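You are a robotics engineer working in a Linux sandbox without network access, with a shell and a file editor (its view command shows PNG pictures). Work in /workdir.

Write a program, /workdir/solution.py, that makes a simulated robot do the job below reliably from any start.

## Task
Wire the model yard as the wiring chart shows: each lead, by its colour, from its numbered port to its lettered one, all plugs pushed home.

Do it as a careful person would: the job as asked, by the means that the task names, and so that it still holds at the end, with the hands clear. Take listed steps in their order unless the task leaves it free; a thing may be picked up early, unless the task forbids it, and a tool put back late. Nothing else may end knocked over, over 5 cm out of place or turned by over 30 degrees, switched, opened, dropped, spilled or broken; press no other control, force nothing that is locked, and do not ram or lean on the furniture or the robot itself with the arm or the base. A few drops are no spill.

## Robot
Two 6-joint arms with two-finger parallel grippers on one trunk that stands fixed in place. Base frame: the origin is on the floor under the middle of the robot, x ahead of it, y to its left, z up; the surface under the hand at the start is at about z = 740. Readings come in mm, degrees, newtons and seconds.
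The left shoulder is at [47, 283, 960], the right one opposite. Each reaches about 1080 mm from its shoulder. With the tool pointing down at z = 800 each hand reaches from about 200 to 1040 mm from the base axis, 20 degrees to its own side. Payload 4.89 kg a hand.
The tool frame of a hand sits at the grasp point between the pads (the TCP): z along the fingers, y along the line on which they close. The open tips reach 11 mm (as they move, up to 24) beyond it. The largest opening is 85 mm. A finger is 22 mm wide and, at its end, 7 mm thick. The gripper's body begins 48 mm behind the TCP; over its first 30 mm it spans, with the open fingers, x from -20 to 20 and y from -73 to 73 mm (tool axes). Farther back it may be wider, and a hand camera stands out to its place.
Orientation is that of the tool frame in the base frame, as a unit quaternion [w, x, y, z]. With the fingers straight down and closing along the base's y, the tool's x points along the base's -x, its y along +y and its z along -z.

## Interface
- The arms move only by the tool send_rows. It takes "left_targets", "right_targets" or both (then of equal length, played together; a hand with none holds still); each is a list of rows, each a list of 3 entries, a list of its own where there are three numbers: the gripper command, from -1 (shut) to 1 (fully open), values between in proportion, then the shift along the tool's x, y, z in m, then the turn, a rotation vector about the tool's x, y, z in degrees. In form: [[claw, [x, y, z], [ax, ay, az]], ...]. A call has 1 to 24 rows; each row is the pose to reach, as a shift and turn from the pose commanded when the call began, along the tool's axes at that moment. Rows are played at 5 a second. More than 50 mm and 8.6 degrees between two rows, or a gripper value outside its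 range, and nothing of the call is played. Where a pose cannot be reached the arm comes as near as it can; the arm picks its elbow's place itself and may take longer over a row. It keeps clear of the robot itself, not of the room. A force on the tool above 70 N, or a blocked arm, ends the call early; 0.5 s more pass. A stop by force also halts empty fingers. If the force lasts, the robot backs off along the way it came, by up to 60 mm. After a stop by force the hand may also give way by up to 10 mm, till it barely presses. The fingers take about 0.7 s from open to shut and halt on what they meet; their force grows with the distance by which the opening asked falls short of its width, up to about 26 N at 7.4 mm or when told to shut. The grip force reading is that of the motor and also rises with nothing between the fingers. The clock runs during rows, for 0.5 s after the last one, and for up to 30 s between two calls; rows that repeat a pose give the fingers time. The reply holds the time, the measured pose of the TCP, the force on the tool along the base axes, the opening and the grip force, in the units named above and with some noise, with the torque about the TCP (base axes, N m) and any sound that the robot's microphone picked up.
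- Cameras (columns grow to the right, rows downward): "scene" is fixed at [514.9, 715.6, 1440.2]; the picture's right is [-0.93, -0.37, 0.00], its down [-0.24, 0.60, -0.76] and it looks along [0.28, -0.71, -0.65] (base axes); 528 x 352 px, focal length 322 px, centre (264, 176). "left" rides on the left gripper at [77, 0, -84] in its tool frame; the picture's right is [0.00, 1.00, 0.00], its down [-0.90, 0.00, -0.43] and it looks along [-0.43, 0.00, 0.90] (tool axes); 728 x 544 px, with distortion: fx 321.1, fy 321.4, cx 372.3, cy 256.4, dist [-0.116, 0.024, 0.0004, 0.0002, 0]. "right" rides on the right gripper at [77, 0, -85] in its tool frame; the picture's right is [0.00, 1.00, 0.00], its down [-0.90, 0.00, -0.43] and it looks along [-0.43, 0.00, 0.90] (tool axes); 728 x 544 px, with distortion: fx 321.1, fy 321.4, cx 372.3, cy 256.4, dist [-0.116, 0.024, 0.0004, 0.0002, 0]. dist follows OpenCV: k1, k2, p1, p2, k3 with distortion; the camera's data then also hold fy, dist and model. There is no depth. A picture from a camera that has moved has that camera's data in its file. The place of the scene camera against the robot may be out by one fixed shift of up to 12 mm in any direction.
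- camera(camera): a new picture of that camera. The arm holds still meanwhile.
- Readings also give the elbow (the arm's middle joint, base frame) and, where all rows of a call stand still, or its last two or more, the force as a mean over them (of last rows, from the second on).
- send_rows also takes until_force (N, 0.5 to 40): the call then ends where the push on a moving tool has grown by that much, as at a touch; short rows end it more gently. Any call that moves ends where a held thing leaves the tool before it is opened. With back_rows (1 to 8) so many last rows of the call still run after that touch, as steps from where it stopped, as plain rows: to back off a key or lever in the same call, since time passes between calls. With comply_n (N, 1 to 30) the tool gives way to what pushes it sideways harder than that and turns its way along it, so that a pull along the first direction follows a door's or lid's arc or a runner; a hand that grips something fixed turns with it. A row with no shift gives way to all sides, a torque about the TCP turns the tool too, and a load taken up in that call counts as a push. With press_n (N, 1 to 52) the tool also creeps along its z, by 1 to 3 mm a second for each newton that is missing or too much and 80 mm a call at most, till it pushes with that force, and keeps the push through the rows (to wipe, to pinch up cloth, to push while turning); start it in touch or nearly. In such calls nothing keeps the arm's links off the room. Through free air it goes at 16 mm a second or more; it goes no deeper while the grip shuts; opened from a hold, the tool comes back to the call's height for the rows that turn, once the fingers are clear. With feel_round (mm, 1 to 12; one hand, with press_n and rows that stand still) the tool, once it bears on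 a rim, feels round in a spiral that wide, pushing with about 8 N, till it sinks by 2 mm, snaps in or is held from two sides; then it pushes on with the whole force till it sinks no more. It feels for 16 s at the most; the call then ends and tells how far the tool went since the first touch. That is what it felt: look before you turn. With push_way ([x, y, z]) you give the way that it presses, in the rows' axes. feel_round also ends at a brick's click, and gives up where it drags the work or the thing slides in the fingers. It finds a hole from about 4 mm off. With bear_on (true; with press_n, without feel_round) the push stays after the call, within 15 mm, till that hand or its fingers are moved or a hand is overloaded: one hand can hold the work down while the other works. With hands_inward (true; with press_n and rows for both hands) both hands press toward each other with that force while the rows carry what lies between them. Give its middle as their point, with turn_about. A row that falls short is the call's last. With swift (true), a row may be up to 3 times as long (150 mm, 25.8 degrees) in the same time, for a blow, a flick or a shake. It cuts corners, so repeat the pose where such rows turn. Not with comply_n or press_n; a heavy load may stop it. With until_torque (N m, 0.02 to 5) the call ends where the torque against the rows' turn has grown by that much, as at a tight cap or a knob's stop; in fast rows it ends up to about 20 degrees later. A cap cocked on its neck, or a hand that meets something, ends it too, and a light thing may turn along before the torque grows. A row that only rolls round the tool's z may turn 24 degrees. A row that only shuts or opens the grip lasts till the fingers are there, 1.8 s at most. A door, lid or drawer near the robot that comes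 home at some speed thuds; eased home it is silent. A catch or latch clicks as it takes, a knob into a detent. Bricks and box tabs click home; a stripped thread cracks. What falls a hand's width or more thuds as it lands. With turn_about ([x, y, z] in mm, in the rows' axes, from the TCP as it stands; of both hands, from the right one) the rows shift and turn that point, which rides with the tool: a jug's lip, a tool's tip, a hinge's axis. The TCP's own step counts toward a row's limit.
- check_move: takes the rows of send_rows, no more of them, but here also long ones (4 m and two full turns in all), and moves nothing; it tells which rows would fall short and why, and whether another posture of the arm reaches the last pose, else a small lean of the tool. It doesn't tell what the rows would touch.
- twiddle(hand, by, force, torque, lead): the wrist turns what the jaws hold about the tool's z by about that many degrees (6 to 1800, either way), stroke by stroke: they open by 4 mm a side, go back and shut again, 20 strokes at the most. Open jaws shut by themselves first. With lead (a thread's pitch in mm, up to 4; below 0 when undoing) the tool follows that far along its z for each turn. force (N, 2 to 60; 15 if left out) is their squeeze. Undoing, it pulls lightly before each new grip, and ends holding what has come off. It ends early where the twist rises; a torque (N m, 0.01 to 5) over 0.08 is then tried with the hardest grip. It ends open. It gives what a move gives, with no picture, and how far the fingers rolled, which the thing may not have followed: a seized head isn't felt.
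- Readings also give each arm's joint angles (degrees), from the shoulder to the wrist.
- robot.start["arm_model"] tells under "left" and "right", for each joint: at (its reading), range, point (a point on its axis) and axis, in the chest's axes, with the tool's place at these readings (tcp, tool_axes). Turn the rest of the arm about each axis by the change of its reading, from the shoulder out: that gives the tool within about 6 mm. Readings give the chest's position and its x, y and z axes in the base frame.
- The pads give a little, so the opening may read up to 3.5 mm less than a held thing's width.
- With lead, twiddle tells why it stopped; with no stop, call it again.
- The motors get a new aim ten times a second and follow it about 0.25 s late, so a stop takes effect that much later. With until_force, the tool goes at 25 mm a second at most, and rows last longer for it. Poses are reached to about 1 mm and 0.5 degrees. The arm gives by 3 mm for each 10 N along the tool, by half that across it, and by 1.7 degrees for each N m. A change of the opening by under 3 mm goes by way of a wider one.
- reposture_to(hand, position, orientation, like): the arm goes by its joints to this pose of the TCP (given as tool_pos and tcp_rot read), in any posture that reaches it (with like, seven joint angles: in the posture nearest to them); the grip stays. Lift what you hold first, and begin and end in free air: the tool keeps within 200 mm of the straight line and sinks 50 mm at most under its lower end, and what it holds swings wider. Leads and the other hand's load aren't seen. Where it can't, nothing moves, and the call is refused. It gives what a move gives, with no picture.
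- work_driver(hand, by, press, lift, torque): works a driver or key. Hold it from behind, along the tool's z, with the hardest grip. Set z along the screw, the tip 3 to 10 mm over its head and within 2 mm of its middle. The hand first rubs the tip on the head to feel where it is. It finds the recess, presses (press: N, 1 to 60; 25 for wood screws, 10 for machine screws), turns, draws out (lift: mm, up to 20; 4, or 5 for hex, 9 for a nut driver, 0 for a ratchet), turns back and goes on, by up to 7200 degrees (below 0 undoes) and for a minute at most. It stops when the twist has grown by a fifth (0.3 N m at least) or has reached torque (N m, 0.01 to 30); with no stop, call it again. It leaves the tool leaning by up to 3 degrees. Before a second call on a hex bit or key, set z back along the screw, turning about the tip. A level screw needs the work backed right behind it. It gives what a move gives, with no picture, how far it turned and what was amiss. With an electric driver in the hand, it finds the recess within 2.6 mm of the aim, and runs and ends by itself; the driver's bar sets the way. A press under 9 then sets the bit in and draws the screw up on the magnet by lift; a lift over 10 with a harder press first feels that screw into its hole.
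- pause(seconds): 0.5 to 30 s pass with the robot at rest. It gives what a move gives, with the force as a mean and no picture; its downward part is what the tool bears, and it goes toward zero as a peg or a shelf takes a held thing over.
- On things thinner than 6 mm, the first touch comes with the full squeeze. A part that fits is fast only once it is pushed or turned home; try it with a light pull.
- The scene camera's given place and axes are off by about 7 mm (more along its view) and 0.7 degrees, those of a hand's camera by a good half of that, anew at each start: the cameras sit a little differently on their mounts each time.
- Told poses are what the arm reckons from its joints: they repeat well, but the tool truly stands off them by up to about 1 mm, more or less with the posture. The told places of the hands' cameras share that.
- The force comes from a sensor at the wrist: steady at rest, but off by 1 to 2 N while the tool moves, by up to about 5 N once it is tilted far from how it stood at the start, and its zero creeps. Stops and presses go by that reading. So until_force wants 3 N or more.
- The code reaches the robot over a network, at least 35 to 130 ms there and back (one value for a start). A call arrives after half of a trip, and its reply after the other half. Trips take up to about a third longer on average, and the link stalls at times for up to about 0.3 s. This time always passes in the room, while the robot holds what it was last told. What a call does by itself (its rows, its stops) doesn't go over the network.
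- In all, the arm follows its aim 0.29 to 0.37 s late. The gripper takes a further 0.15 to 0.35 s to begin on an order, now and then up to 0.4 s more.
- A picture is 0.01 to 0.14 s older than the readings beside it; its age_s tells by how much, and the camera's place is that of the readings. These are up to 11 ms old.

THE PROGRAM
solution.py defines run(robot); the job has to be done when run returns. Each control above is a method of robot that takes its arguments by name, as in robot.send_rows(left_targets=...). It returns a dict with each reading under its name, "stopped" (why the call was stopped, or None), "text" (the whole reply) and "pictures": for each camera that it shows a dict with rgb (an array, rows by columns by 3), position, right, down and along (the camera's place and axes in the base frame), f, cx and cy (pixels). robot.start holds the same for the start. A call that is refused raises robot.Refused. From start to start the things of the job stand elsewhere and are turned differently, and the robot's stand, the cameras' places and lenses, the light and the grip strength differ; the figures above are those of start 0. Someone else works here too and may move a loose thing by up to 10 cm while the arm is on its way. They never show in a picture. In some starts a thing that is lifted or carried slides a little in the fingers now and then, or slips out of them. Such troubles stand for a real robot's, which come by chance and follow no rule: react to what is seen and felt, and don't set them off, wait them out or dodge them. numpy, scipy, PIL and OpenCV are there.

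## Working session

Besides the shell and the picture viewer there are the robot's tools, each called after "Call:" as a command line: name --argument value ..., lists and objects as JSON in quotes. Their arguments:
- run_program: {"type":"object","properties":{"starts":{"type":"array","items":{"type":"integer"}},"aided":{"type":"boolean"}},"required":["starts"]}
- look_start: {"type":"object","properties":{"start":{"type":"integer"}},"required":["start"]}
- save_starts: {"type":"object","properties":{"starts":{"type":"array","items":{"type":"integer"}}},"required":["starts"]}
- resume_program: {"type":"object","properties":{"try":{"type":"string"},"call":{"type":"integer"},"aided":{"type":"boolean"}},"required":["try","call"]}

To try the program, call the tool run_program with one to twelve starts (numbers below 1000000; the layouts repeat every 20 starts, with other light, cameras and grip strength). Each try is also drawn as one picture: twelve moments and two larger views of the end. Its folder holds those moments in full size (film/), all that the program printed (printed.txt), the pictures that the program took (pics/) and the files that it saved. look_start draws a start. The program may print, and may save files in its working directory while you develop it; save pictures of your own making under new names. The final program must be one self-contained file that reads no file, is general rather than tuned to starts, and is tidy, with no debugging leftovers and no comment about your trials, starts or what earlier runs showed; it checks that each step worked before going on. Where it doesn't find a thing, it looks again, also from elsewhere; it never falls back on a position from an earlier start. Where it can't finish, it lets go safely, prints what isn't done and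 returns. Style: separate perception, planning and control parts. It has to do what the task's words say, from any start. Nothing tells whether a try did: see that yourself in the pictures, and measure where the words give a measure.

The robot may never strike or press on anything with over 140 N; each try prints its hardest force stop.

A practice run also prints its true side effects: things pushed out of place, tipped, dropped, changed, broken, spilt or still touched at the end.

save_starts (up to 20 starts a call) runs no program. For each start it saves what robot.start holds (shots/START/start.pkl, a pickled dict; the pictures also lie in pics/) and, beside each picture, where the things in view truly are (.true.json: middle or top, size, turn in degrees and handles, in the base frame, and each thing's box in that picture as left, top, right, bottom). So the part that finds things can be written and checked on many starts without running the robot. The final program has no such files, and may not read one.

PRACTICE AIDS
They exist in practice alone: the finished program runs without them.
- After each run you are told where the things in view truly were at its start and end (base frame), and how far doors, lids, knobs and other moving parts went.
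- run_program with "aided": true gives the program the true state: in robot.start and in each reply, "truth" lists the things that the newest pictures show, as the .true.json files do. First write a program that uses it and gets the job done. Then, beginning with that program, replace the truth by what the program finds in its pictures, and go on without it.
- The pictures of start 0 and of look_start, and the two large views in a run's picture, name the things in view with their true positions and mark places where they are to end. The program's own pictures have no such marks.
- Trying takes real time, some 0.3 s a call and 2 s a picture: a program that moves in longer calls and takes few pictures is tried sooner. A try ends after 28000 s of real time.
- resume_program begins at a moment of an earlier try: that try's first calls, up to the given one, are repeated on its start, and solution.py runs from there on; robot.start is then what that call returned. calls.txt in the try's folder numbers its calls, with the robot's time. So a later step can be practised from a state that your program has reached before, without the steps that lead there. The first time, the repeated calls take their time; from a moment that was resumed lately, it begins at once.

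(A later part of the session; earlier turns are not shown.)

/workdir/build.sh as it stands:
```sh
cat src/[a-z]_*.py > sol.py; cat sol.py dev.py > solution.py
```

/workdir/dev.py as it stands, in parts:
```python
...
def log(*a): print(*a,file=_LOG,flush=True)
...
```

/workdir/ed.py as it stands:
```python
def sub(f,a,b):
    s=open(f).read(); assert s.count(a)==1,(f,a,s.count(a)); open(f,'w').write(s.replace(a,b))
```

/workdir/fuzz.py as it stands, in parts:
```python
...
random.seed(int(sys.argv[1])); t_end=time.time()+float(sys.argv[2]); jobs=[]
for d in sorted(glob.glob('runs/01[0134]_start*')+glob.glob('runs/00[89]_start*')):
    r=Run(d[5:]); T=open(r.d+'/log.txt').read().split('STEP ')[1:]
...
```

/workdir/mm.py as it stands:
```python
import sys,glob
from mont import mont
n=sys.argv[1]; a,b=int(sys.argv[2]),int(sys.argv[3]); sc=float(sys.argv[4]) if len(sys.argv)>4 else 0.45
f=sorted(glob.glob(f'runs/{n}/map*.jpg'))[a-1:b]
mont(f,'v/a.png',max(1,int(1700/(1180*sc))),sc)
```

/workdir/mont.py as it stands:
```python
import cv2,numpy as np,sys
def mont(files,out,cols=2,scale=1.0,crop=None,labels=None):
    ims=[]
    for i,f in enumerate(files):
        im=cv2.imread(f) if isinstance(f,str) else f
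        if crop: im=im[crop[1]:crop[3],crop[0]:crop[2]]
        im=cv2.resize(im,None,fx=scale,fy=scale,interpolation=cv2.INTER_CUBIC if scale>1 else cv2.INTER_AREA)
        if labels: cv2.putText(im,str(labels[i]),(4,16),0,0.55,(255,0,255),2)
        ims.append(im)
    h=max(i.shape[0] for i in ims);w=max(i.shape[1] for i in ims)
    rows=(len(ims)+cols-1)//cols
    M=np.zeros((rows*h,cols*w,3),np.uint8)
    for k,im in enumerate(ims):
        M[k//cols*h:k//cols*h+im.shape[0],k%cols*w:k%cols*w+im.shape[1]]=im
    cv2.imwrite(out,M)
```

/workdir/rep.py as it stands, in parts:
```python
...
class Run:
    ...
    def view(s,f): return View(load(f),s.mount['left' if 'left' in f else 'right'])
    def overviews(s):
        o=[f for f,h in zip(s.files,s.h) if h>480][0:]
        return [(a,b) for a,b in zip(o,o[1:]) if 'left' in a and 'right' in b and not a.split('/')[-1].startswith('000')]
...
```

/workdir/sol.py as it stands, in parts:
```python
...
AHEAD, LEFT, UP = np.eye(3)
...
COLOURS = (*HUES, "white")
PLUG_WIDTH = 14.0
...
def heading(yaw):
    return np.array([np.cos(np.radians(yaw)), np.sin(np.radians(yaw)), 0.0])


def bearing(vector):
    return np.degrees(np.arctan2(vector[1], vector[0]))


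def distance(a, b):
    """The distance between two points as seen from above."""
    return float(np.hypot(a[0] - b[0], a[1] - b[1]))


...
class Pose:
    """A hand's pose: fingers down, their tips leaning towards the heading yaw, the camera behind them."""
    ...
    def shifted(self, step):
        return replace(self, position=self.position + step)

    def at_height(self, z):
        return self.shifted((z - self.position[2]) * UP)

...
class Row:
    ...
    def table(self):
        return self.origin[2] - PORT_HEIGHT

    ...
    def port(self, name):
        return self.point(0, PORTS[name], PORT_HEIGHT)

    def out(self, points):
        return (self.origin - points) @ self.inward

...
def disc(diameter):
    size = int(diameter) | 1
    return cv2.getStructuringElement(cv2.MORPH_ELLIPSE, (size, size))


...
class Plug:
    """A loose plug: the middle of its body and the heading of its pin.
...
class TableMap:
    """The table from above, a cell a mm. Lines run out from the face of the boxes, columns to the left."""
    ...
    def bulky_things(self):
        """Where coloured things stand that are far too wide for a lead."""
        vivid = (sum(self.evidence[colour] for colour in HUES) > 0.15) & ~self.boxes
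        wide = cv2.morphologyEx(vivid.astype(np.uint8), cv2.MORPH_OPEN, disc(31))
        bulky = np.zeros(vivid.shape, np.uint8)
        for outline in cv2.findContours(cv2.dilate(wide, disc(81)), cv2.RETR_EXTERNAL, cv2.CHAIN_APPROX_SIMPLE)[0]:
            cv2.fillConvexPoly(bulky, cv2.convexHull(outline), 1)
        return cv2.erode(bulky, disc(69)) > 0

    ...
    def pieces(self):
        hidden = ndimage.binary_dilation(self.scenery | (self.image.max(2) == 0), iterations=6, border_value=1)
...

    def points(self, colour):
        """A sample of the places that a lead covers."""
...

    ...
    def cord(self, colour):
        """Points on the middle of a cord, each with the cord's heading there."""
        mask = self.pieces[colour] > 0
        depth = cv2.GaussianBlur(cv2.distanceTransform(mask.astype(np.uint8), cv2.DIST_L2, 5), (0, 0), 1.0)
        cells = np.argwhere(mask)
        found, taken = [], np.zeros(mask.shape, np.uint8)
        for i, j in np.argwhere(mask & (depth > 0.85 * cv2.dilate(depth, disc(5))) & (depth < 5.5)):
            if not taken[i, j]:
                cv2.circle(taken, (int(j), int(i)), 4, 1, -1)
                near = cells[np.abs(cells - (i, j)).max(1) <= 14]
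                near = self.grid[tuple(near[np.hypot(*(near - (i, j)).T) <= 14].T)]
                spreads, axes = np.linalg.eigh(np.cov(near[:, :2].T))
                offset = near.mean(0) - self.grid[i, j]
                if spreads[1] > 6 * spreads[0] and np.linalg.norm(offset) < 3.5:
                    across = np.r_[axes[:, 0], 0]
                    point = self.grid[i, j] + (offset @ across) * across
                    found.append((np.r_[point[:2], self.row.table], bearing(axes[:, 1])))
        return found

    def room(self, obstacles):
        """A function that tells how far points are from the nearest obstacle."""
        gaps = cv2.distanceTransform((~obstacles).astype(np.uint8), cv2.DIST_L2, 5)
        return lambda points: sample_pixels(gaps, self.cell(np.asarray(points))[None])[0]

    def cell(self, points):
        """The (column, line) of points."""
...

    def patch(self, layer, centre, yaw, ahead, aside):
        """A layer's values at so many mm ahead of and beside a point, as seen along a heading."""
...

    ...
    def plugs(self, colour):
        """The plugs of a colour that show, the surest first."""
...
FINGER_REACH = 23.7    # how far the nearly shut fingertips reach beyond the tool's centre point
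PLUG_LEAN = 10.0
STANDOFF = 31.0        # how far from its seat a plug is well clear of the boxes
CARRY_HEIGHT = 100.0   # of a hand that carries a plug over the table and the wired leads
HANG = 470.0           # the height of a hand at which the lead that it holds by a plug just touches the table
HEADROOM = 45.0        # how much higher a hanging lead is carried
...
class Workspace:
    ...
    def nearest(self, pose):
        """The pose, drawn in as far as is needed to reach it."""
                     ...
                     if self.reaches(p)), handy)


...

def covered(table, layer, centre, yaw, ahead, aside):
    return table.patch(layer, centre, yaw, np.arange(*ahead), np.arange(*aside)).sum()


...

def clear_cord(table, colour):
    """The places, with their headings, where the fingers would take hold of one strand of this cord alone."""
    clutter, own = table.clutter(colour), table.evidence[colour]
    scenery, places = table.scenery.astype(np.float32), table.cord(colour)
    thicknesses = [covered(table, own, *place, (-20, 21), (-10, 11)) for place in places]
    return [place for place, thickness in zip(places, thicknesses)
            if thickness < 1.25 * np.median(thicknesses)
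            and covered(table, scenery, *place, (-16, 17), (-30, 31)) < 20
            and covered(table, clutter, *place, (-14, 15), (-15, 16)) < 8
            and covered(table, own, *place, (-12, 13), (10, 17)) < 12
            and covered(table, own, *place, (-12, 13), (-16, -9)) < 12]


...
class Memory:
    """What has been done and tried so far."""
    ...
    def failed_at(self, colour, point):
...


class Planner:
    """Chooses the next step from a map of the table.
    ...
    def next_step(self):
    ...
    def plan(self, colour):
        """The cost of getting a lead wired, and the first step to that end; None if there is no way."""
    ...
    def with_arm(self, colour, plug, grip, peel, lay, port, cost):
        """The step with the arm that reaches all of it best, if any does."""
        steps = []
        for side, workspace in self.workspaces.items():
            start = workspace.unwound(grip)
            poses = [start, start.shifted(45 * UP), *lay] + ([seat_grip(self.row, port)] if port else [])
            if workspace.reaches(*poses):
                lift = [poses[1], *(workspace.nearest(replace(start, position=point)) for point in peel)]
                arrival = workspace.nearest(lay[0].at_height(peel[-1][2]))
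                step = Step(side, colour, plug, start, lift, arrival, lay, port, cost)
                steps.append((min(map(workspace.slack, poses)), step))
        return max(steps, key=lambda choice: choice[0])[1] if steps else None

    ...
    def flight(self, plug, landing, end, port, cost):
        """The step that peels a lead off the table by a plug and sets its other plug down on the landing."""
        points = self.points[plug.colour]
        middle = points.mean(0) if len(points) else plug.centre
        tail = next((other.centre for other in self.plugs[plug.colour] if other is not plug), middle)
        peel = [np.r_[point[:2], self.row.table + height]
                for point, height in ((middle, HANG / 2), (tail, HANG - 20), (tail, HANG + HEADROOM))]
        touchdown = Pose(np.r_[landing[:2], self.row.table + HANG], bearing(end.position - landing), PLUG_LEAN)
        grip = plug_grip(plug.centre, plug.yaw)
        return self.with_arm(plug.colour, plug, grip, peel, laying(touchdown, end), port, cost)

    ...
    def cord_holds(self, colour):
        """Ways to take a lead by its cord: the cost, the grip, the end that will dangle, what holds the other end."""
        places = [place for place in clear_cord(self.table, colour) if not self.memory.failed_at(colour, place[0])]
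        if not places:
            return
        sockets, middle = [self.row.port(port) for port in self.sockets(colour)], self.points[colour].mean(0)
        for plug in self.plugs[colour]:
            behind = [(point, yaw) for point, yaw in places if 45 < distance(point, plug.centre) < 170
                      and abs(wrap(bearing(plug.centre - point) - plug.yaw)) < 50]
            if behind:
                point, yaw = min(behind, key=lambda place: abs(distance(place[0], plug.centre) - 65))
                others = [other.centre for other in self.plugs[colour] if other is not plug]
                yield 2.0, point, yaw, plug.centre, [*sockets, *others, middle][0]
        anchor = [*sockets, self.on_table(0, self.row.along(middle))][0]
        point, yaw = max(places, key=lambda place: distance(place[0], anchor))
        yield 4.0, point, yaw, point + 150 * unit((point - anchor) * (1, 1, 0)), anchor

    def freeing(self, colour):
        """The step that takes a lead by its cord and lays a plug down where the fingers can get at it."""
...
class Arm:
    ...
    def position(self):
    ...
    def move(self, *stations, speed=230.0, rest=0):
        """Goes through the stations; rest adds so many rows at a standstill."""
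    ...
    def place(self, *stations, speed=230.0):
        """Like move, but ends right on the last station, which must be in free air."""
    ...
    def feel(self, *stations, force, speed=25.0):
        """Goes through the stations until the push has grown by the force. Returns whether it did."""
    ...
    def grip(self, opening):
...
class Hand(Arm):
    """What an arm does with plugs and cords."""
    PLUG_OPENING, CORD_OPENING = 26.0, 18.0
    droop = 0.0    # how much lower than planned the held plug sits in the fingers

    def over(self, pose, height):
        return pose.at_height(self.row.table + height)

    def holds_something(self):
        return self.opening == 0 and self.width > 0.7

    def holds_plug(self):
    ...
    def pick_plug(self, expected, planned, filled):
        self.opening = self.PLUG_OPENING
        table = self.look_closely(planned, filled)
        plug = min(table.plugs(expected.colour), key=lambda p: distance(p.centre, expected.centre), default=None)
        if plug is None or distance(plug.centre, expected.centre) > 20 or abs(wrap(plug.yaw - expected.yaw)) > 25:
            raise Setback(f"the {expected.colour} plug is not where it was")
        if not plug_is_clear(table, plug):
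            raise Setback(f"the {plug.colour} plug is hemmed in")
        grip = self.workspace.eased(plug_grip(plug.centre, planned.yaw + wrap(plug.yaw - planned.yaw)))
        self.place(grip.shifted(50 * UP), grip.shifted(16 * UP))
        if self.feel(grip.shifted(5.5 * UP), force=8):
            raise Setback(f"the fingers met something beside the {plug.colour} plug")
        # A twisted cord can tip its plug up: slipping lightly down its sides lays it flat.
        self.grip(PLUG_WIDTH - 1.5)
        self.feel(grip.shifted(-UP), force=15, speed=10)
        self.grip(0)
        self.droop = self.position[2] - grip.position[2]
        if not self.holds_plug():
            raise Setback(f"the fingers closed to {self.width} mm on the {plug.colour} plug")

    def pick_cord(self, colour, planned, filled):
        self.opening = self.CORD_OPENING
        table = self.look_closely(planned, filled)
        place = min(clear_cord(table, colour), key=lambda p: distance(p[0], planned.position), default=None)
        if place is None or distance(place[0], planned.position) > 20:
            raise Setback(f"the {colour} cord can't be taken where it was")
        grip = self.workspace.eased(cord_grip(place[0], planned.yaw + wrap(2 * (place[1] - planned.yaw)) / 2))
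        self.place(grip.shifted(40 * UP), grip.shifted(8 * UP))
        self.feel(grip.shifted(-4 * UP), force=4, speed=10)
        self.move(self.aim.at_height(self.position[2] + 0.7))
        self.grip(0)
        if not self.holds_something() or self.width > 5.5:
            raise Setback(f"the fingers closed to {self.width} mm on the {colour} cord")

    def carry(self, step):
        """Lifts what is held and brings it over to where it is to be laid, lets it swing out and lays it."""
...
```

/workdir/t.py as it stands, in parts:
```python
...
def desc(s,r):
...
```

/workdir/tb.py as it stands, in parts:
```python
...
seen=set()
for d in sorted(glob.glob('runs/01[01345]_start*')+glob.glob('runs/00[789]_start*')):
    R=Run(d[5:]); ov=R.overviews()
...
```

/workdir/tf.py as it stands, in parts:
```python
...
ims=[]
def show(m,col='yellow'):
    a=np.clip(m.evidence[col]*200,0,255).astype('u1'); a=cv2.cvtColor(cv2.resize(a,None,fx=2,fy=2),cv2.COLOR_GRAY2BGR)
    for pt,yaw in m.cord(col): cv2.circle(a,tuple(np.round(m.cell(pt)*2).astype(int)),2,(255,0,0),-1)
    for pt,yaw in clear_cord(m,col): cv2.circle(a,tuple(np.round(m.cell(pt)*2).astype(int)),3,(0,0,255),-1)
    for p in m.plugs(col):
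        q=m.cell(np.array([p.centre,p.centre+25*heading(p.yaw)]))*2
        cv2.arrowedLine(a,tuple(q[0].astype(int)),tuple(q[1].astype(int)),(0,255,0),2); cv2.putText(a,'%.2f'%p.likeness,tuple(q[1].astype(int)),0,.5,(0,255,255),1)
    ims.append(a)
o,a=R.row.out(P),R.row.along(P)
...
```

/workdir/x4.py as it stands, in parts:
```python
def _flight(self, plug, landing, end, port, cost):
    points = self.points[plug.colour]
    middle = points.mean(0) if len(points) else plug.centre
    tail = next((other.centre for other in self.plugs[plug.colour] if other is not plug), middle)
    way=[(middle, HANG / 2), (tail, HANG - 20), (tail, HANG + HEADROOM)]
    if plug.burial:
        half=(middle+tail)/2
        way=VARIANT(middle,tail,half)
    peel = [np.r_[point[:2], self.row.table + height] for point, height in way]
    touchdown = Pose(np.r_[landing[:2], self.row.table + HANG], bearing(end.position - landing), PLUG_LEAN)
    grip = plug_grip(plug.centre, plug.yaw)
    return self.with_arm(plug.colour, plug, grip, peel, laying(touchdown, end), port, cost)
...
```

```bash
cd /workdir && python - <<'EOF'
from ed import sub
f='src/e_leads.py'
sub(f,'''        """Where coloured things stand that are far too wide for a lead."""''','''        """Where coloured things stand that are far too big for a lead or a pair of plugs."""''')
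sub(f,'''            cv2.fillConvexPoly(bulky, cv2.convexHull(outline), 1)
''','''            if cv2.contourArea(outline) > 14000:
                cv2.fillConvexPoly(bulky, cv2.convexHull(outline), 1)
''')
sub(f,'''        cells = np.argwhere(mask)
        found, taken = [], np.zeros(mask.shape, np.uint8)
''','''        padded, found, taken = np.pad(mask, 14), [], np.zeros(mask.shape, np.uint8)
''')
sub(f,'''                near = cells[np.abs(cells - (i, j)).max(1) <= 14]
                near = self.grid[tuple(near[np.hypot(*(near - (i, j)).T) <= 14].T)]
''','''                strands, _ = ndimage.label(padded[i:i + 29, j:j + 29] * disc(29), np.ones((3, 3)))
                near = self.grid[tuple((np.argwhere(strands == strands[14, 14]) + (i - 14, j - 14)).T)]
''')
sub(f,'''    def room(self, obstacles):''','''    def twin_plugs(self, colour):
        """The plugs of a folded lead, taken as one, if they lie so close that they show as a lump; else None."""
        mask = cv2.morphologyEx((self.pieces[colour] > 0).astype(np.uint8), cv2.MORPH_CLOSE, disc(9))
        depth = cv2.distanceTransform(mask, cv2.DIST_L2, 5)
        centre = self.grid[depth >= depth.max() - 1].mean(0)
        cords = [point for point in self.points(colour) if 30 < distance(point, centre) < 60]
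        if depth.max() < PLUG_WIDTH - 1.5 or not cords:
            return None
        return Plug(colour, centre, bearing(centre - np.mean(cords, 0)))

    def room(self, obstacles):''')
f='src/h_plan.py'
sub(f,'''def clear_cord(table, colour):
    """The places, with their headings, where the fingers would take hold of one strand of this cord alone."""
    clutter, own = table.clutter(colour), table.evidence[colour]
    scenery, places = table.scenery.astype(np.float32), table.cord(colour)
    thicknesses = [covered(table, own, *place, (-20, 21), (-10, 11)) for place in places]
    return [place for place, thickness in zip(places, thicknesses)
            if thickness < 1.25 * np.median(thicknesses)
            and covered(table, scenery, *place, (-16, 17), (-30, 31)) < 20
            and covered(table, clutter, *place, (-14, 15), (-15, 16)) < 8
            and covered(table, own, *place, (-12, 13), (10, 17)) < 12
            and covered(table, own, *place, (-12, 13), (-16, -9)) < 12]
''','''def straddling(table, own, point, yaw):
    """The place on or just beside a cord where both fingers come down clear of its lead, or None."""
    aside = np.arange(-24, 25)
    profile = table.patch(own, point, yaw, np.arange(-12, 13), aside).sum(0)

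    def under_fingers(shift, width):
        return profile[np.abs(np.abs(aside - shift) - (CORD_OPENING + FINGER_THICKNESS) / 2) < width / 2].sum()

    shift = min(range(-6, 7), key=lambda s: under_fingers(s, FINGER_THICKNESS + 5) + abs(s))
    return (point + shift * heading(yaw + 90), yaw) if under_fingers(shift, FINGER_THICKNESS) < 12 else None


def clear_cord(table, colour):
    """The places, with their headings, where the fingers would take hold of one strand of this cord alone."""
    clutter, own = table.clutter(colour), table.evidence[colour]
    scenery, places = table.scenery.astype(np.float32), table.cord(colour)
    thicknesses = [covered(table, own, *place, (-20, 21), (-10, 11)) for place in places]
    grips = [straddling(table, own, *place) for place, thickness in zip(places, thicknesses)
             if thickness < 1.25 * np.median(thicknesses)]
    return [grip for grip in filter(None, grips)
            if covered(table, scenery, *grip, (-16, 17), (-30, 31)) < 20
            and covered(table, clutter, *grip, (-14, 15), (-15, 16)) < 8]
''')
sub(f,'''PLUG_LEAN = 10.0
''','''FINGER_THICKNESS = 7.0
PLUG_OPENING, CORD_OPENING = 26.0, 18.0
PLUG_LEAN = 10.0
''')
sub(f,'''def covered(''','''def shaking_off(top, back):
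    """Points that bob a hanging lead while it is drawn back and then up, so that a lead hooked on it slides off."""
    way = [*np.linspace(top, top + back, 12, endpoint=False), *np.linspace(top + back, top + back + 100 * UP, 11)]
    return [point - k % 2 * 56 * UP for k, point in enumerate(way)]


def covered(''')
sub(f,'''                arrival = workspace.nearest(lay[0].at_height(peel[-1][2]))
''','''                arrival = workspace.nearest(lay[0].at_height(min(peel[-1][2], self.row.table + HANG + HEADROOM)))
''')
sub(f,'''        touchdown = Pose(np.r_[landing[:2], self.row.table + HANG], bearing''','''        if plug.burial:
            peel += shaking_off(peel[-1], (middle - tail) * (0.5, 0.5, 0))
        touchdown = Pose(np.r_[landing[:2], self.row.table + HANG], bearing''')
sub(f,'''        places = [place for place in clear_cord(self.table, colour) if not self.memory.failed_at(colour, place[0])]
        if not places:
            return
        sockets, middle = [self.row.port(port) for port in self.sockets(colour)], self.points[colour].mean(0)
''','''        if not len(self.points[colour]):
            return
        sockets, middle = [self.row.port(port) for port in self.sockets(colour)], self.points[colour].mean(0)
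        twins = self.table.twin_plugs(colour)
        if twins:
            # Only the close look can tell the two strands behind them apart.
            point = twins.centre - 45 * heading(twins.yaw)
            if self.memory.failed_at(colour, point) < 2:
                yield 1.0, point, twins.yaw, twins.centre, [*sockets, middle][0]
        places = [place for place in clear_cord(self.table, colour) if not self.memory.failed_at(colour, place[0])]
        if not places:
            return
''')
s=open('src/n_skills.py').read()
s=s.replace('    PLUG_OPENING, CORD_OPENING = 26.0, 18.0\n','').replace('self.PLUG_OPENING','PLUG_OPENING').replace('self.CORD_OPENING','CORD_OPENING')
s=s.replace('distance(place[0], planned.position) > 20','distance(place[0], planned.position) > 40')
open('src/n_skills.py','w').write(s)
EOF
sh build.sh; python lint.py sol.py
python - <<'EOF'
from ed import sub
sub('tf.py',"    ims.append(a)","""    p=m.twin_plugs(col)
    if p:
        q=m.cell(np.array([p.centre,p.centre+25*heading(p.yaw)]))*2
        cv2.arrowedLine(a,tuple(q[0].astype(int)),tuple(q[1].astype(int)),(255,0,255),2)
    ims.append(a)""")
EOF
python tf.py 2>&1 | tail
```

```text
attrs never read set()
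undefined set()
```

View /workdir/v/a.png

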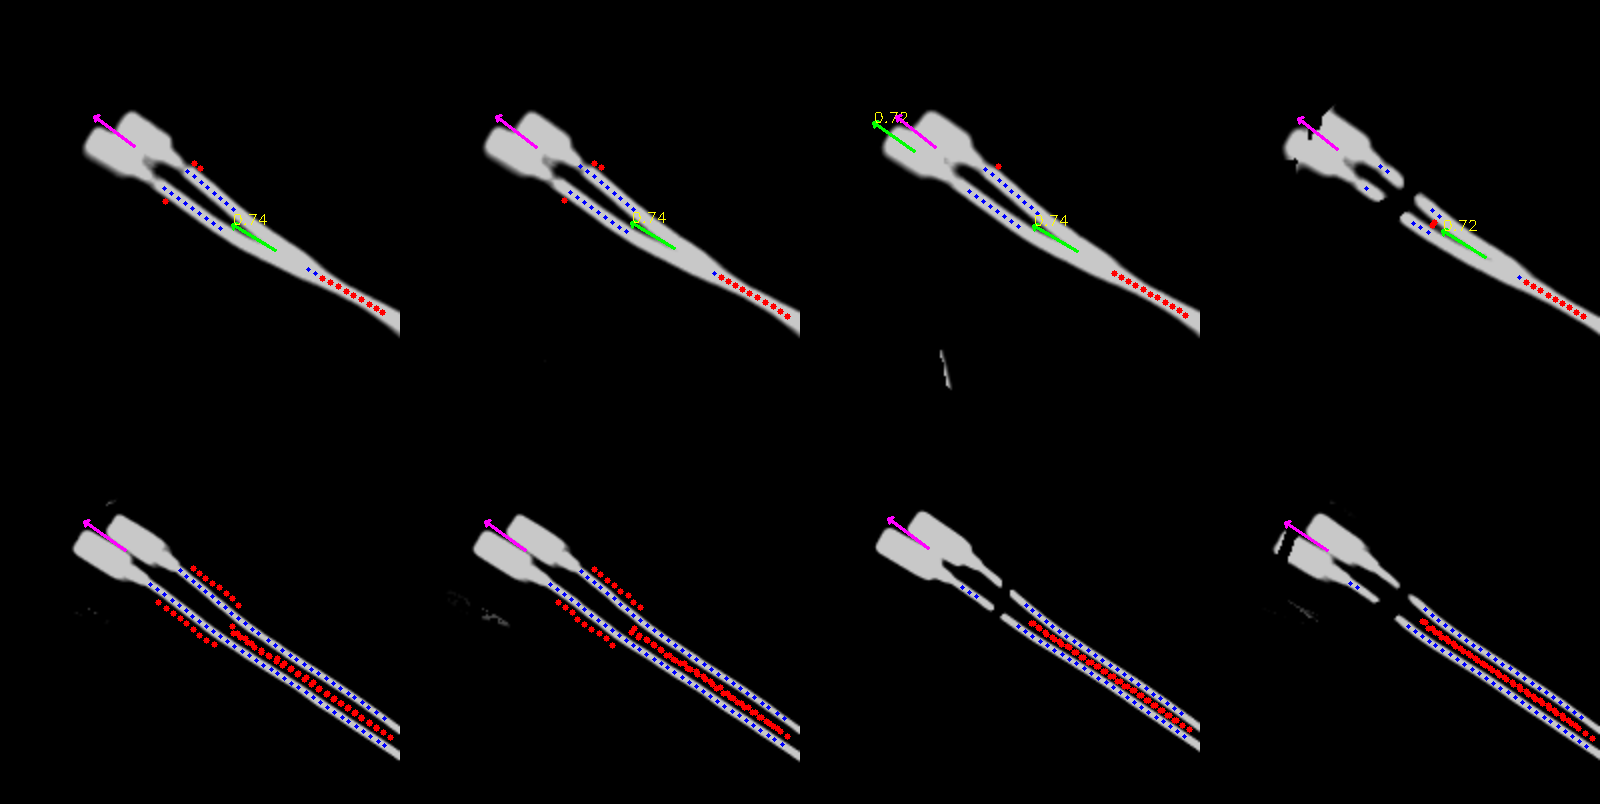

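```bash
cd /workdir && python - <<'EOF'
from ed import sub
f='src/h_plan.py'
sub(f,'''    """The place on or just beside a cord where both fingers come down clear of its lead, or None."""
    aside = np.arange(-24, 25)
    profile = table.patch(own, point, yaw, np.arange(-12, 13), aside).sum(0)

    def under_fingers(shift, width):
        return profile[np.abs(np.abs(aside - shift) - (CORD_OPENING + FINGER_THICKNESS) / 2) < width / 2].sum()

    shift = min(range(-6, 7), key=lambda s: under_fingers(s, FINGER_THICKNESS + 5) + abs(s))
    return (point + shift * heading(yaw + 90), yaw) if under_fingers(shift, FINGER_THICKNESS) < 12 else None
''','''    """The place on or just beside a strand where the fingers come down clear of the rest of its lead, or None."""
    aside = np.arange(-26, 27)
    profile = table.patch(own, point, yaw, np.arange(-12, 13), aside).sum(0)

    def in_the_way(shift, margin):
        beyond_pads = np.abs(aside - shift) - CORD_OPENING / 2
        return profile[((beyond_pads > -margin) | (np.abs(aside) > 7)) & (beyond_pads < FINGER_THICKNESS + margin)].sum()

    shift = min(range(-7, 8), key=lambda s: in_the_way(s, 2.5) + abs(s))
    return (point + shift * heading(yaw + 90), yaw) if in_the_way(shift, 0) < 12 else None
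''')
EOF
sh build.sh; python lint.py sol.py; python tf.py 2>&1 | tail
cat > tg.py <<'EOF'
from t import *
import re
r=Run('015_start171'); T=open(r.d+'/log.txt').read().split('STEP ')[1:]
for step in (3,4,7,14,16,18,21,29):
    a,b=r.overviews()[step-1]; mem=Memory()
    for s in T[:step-1]:
        h=s.splitlines()[0]; m=re.search(r' ([A-G1-7])( b[\d.]+)?$',h)
        if 'None' in h: mem.failures.clear(); continue
        if m and 'SETBACK' not in s: mem.filled[m[1]]=h.split()[2]; mem.moves[h.split()[2]]=0
        elif 'SETBACK' not in s: mem.moves[h.split()[2]]+=1
        else:
            o,al=map(float,re.search(r'\((-?\d+),(-?\d+)\)',h).groups()); mem.failures.append((h.split()[2],r.row.point(o,al)))
    p=Planner(TableMap([r.view(a),r.view(b)],r.row,mem.filled),wiring,W,mem); q=p.plan('yellow')
    print(step,desc(p.next_step(),r.row),'|',q and round(float(q[0]),1),q and desc(q[1],r.row),'|',desc(p.freeing('yellow'),r.row))
EOF
python tg.py 2>/dev/null
```

```text
attrs never read set()
undefined set()
long 685 121
3 R orange plug (52,28) y2 c2.5 -> (320,-65) (320,359) | 3.2 R yellow CORD (200,-95) y126 c1.7 -> (250,-250) (240,-196) | R yellow CORD (200,-95) y126 c1.7 -> (250,-250) (240,-196)
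4 L purple plug (93,207) y-4 c3.4 -> (290,215) (290,-209) | 4.9 L green plug (62,77) y-16 c3.3 -> (290,125) (290,-299) | R yellow CORD (201,-97) y128 c1.7 -> (250,-250) (240,-196)
7 L green plug (61,76) y-16 c0.7 -> (219,260) 4 | 5.6 L green plug (61,76) y-16 c3.6 -> (440,455) (440,31) | R yellow CORD (200,-98) y127 c1.8 -> (250,-325) (243,-270)
14 L yellow plug (227,-57) y-60 c0.6 -> (290,326) 3 | 0.6 L yellow plug (227,-57) y-60 c0.6 -> (290,326) 3 | R yellow CORD (201,-96) y128 c1.8 -> (250,-325) (243,-270)
16 R yellow CORD (201,-97) y128 c1.8 -> (250,-325) (243,-270) | 3.3 R yellow CORD (201,-97) y128 c1.8 -> (250,-325) (243,-270) | R yellow CORD (201,-97) y128 c1.8 -> (250,-325) (243,-270)
18 R yellow CORD (201,-95) y128 c1.8 -> (250,-325) (243,-270) | 3.3 R yellow CORD (201,-95) y128 c1.8 -> (250,-325) (243,-270) | R yellow CORD (201,-95) y128 c1.8 -> (250,-325) (243,-270)
21 R yellow plug (216,-74) y-58 c1.4 -> (440,-215) (440,209) | -8.6 R yellow plug (216,-74) y-58 c1.4 -> (440,-215) (440,209) | R yellow CORD (201,-95) y126 c1.8 -> (250,-300) (242,-246)
29 R yellow plug (231,-52) y-58 c1.4 -> (425,-215) (425,209) | -8.7 R yellow plug (231,-52) y-58 c1.4 -> (425,-215) (425,209) | R yellow CORD (202,-95) y128 c1.8 -> (325,-225) (294,-180)
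```

View /workdir/v/a.png

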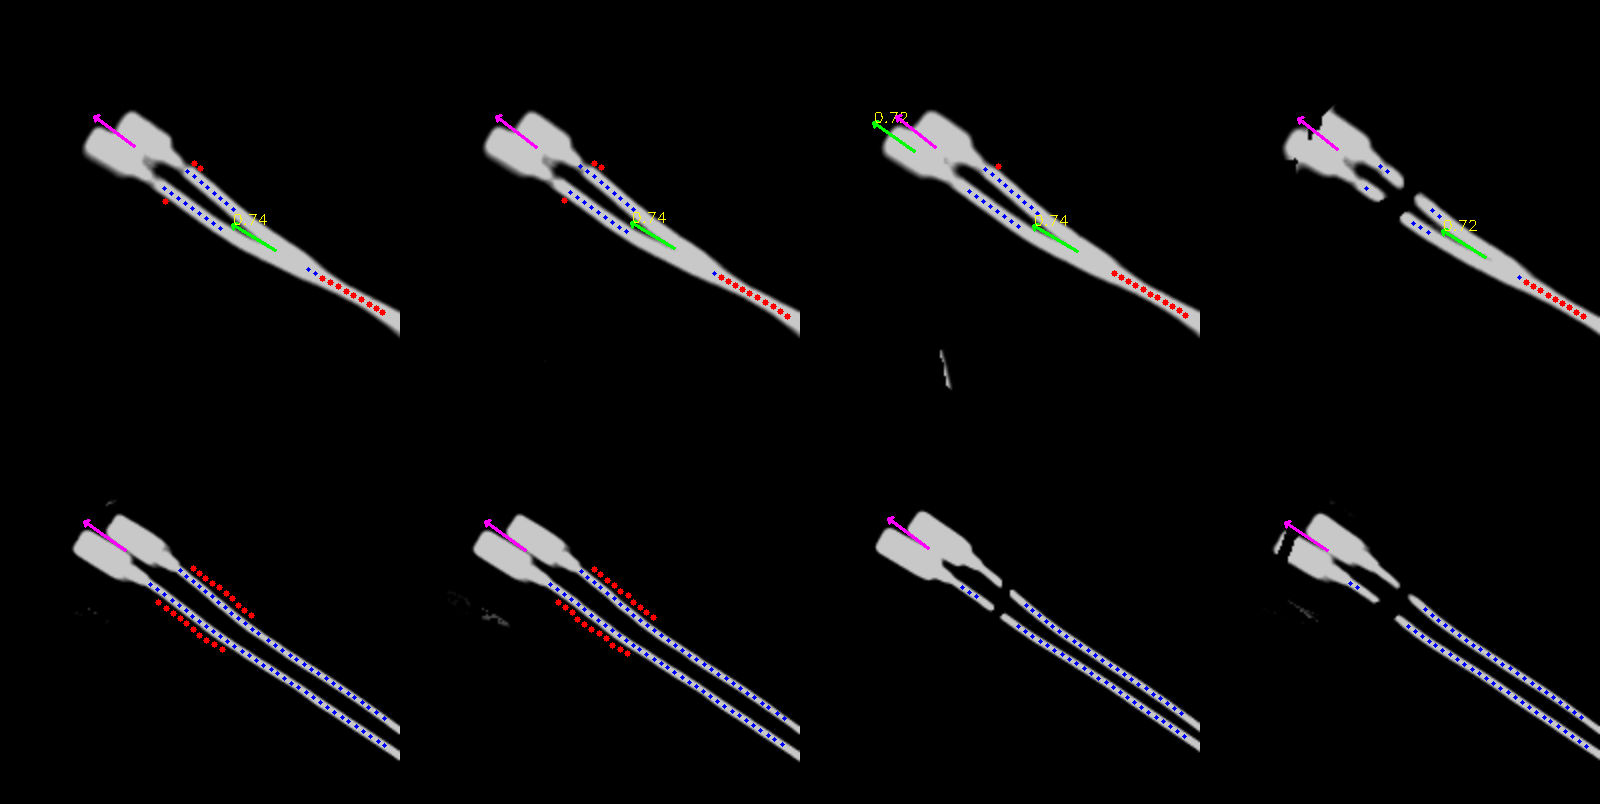

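```bash
cd /workdir && python - <<'EOF'
from ed import sub
sub('src/h_plan.py','''        return profile[((beyond_pads > -margin) | (np.abs(aside) > 7)) & (beyond_pads < FINGER_THICKNESS + margin)].sum()
''','''        spared = (beyond_pads <= -margin) & (np.abs(aside) <= 7)
        return profile[(beyond_pads < FINGER_THICKNESS + margin) & ~spared].sum()
''')
EOF
sh build.sh; python lint.py sol.py
cat > x6.py <<'EOF'

_ns0=_ns
_F=[0]
def _ns(self):
    _F[0]+=1
    return _F[0]==1 and self.freeing('yellow') or _ns0(self)
EOF
python mkres.py 015_start171 3 2 x6.py
```

```text
attrs never read set()
undefined set()
61 60
resume at call 76 {}
```

Call:
resume_program --try "015_start171" --call 76 --aided true

```text
start 171: the program ran to its end; ended at 229 s after 39 calls; force stops 0; side effects: none; picture: runs/024_start171/film.png
truly, at the start (base frame, mm): red lead middle [618.0, -110.0, 743.0]; red plug middle [742.0, -137.0, 747.0], turned -110.0 degrees; red plug middle [722.0, -185.0, 747.0], turned -116.0 degrees; blue lead middle [677.0, 318.0, 743.0]; blue plug middle [800.0, 354.0, 747.0], turned -86.0 degrees; blue plug middle [804.0, 300.0, 747.0], turned -86.0 degrees; yellow lead middle [680.0, -316.0, 743.0]; yellow plug middle [799.0, -366.0, 747.0], turned -125.0 degrees; yellow plug middle [767.0, -410.0, 747.0], turned -124.0 degrees; green lead middle [668.0, 83.0, 743.0]; green plug middle [797.0, 79.0, 747.0], turned -104.0 degrees; green plug middle [784.0, 27.0, 747.0], turned -104.0 degrees; white lead middle [617.0, -284.0, 744.0]; white plug middle [735.0, -241.0, 747.0], turned -86.0 degrees; white plug middle [748.0, -296.0, 747.0], turned -85.0 degrees; purple lead middle [629.0, 194.0, 743.0]
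truly, at the end (base frame, mm): red lead middle [384.0, -58.0, 743.0]; red plug middle [414.0, -265.0, 749.0], turned -179.0 degrees; blue lead middle [677.0, 318.0, 743.0]; blue plug middle [800.0, 354.0, 747.0], turned -86.0 degrees; blue plug middle [804.0, 300.0, 747.0], turned -86.0 degrees; yellow lead middle [495.0, 84.0, 748.0]; yellow plug middle [517.0, -117.0, 750.0], turned -61.0 degrees; yellow plug middle [502.0, 301.0, 747.0], turned -8.0 degrees; green lead middle [668.0, 83.0, 743.0]; green plug middle [797.0, 79.0, 747.0], turned -104.0 degrees; green plug middle [784.0, 27.0, 747.0], turned -104.0 degrees; white lead middle [456.0, -85.0, 743.0]; white plug middle [491.0, 126.0, 747.0], turned -2.0 degrees; white plug middle [489.0, -294.0, 749.0], turned -179.0 degrees; purple lead middle [629.0, 194.0, 743.0]; purple plug middle [757.0, 211.0, 747.0], turned -94.0 degrees
['red in port 1', 'red in port B', 'orange in port 7', 'orange in port G', 'yellow in port 3', 'yellow in port D', 'green in port 4', 'green in port C', 'blue in port 2', 'blue in port A', 'purple in port 6', 'purple in port E', 'white in port 5', 'white in port F']
```

```bash
cd /workdir && d=$(ls -d runs/* | tail -1); cut -c1-150 $d/log.txt; python mm.py ${d#runs/} 1 2 0.7
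```

```text
STEP 1 R yellow CORD (200,-94) y126 c1.7 -> (250,-250) (240,-196)
   10 right 167.9 [652.4, -145.1, 767.4] F [0.1, -0.2, 2.0] w 18.0 TOUCH []
   12 right 170.6 [652.4, -145.1, 767.6] F [0.0, -0.2, 0.5] w 2.9 None []
   13 right 172.4 [639.6, -144.9, 867.1] F [-0.2, 0.3, -0.2] w 2.9 None []
   14 right 175.7 [589.2, -300.9, 866.9] F [0.4, 0.5, 0.1] w 2.3 None []
   15 right 177.6 [599.5, -246.7, 775.1] F [0.1, 0.3, 0.5] w 2.3 None []
   16 right 179.0 [599.8, -246.9, 766.9] F [0.0, 0.4, 1.0] w 2.3 None []
STEP 2 L yellow plug (245,-228) y-104 c4.0 -> (320,365) (320,-59)
   32 left 206.5 [592.3, -281.1, 769.8] F [-1.6, 1.0, 5.1] w 14.0 None []
   33 left 211.6 [612.3, -32.1, 1254.7] F [-0.7, -0.4, -0.9] w 14.0 None []
   34 left 216.4 [517.9, 315.1, 1254.3] F [-0.7, 0.4, -0.7] w 14.0 None []
   35 left 221.9 [519.0, -100.6, 855.3] F [-1.2, 0.2, -0.2] w 14.0 None []
   36 left 223.3 [519.3, -109.7, 787.6] F [-0.6, 1.2, 0.0] w 14.0 None []
   37 left 225.2 [519.9, -110.0, 769.9] F [0.1, -0.1, 0.9] w 14.0 TOUCH []
```

View /workdir/v/a.png

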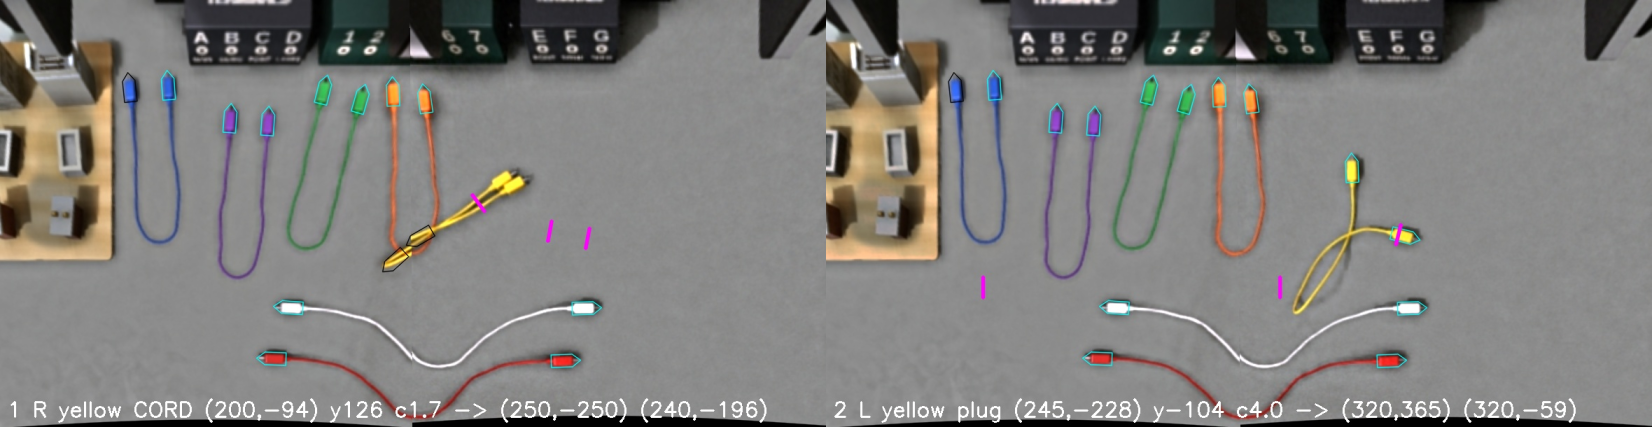

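```bash
cd /workdir && python - <<'EOF'
from ed import sub
sub('src/n_skills.py','''        self.feel(grip.shifted(-4 * UP), force=4, speed=10)
        self.move(self.aim.at_height(self.position[2] + 0.7))
''','''        self.feel(grip.shifted(-4 * UP), force=4, speed=10)
        if self.position[2] > grip.position[2] + 2:
            # A finger stands on a neighbouring strand: closing a little takes it off.
            self.grip(CORD_OPENING - 8)
            self.feel(grip.shifted(-4 * UP), force=4, speed=10)
        self.move(self.aim.at_height(self.position[2] + 0.7))
''')
sub('fuzz.py',"'runs/01[0134]_start*'","'runs/01[01345]_start*'")
EOF
sh build.sh; python lint.py sol.py
cat > tw.py <<'EOF'
from t import *
import random
random.seed(1); jobs=[]
for d in sorted(glob.glob('runs/01[01345]_start*')):
    r=Run(d[5:]); jobs+=[(r,k) for k in range(len(r.overviews())) if d!='runs/015_start171']
random.shuffle(jobs); t0=time.time(); n=0; ims=[]
for r,k in jobs:
    if time.time()-t0>280: break
    m=TableMap([r.view(f) for f in r.overviews()[k]],r.row); n+=1
    for c in COLOURS:
        p=m.twin_plugs(c)
        if p:
            j,i=np.round(m.cell(p.centre)).astype(int)
            a=np.clip(m.image*140,0,255).astype('u1')[...,::-1].copy()
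            q=m.cell(np.array([p.centre,p.centre-45*heading(p.yaw)])).astype(int); cv2.line(a,tuple(q[0]),tuple(q[1]),(255,0,255),1)
            a=np.pad(a,((70,70),(70,70),(0,0)))[i:i+140,j:j+140]; ims.append(a); print(r.d,k+1,c,round(r.row.out(p.centre)))
print(n)
from mont import mont
if ims: mont(ims[:32],'v/a.png',8,1.4)
EOF
(python tw.py 2>/dev/null &  python fuzz.py 5 280 2>/dev/null; wait)
```

```text
attrs never read set()
undefined set()
runs/013_start158 6 red 131
runs/013_start158 3 red 130
runs/013_start158 7 red 131
runs/013_start158 4 red 130
223
134 bad 0 none 0 worst 4.2
```

View /workdir/v/a.png

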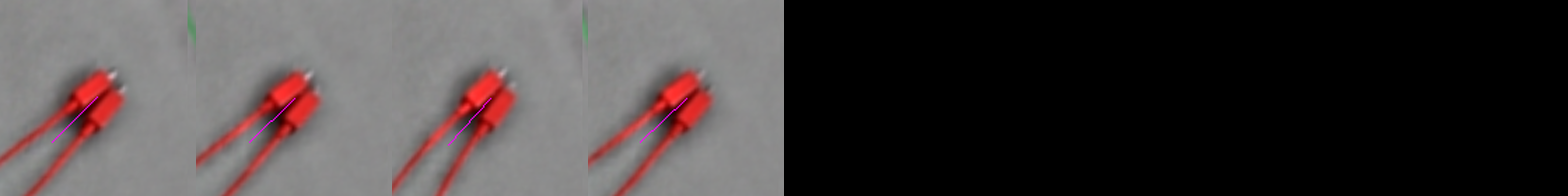

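```bash
cd /workdir && sh build.sh && cp -r src old/src_lift5
```

```text
(no output)
```

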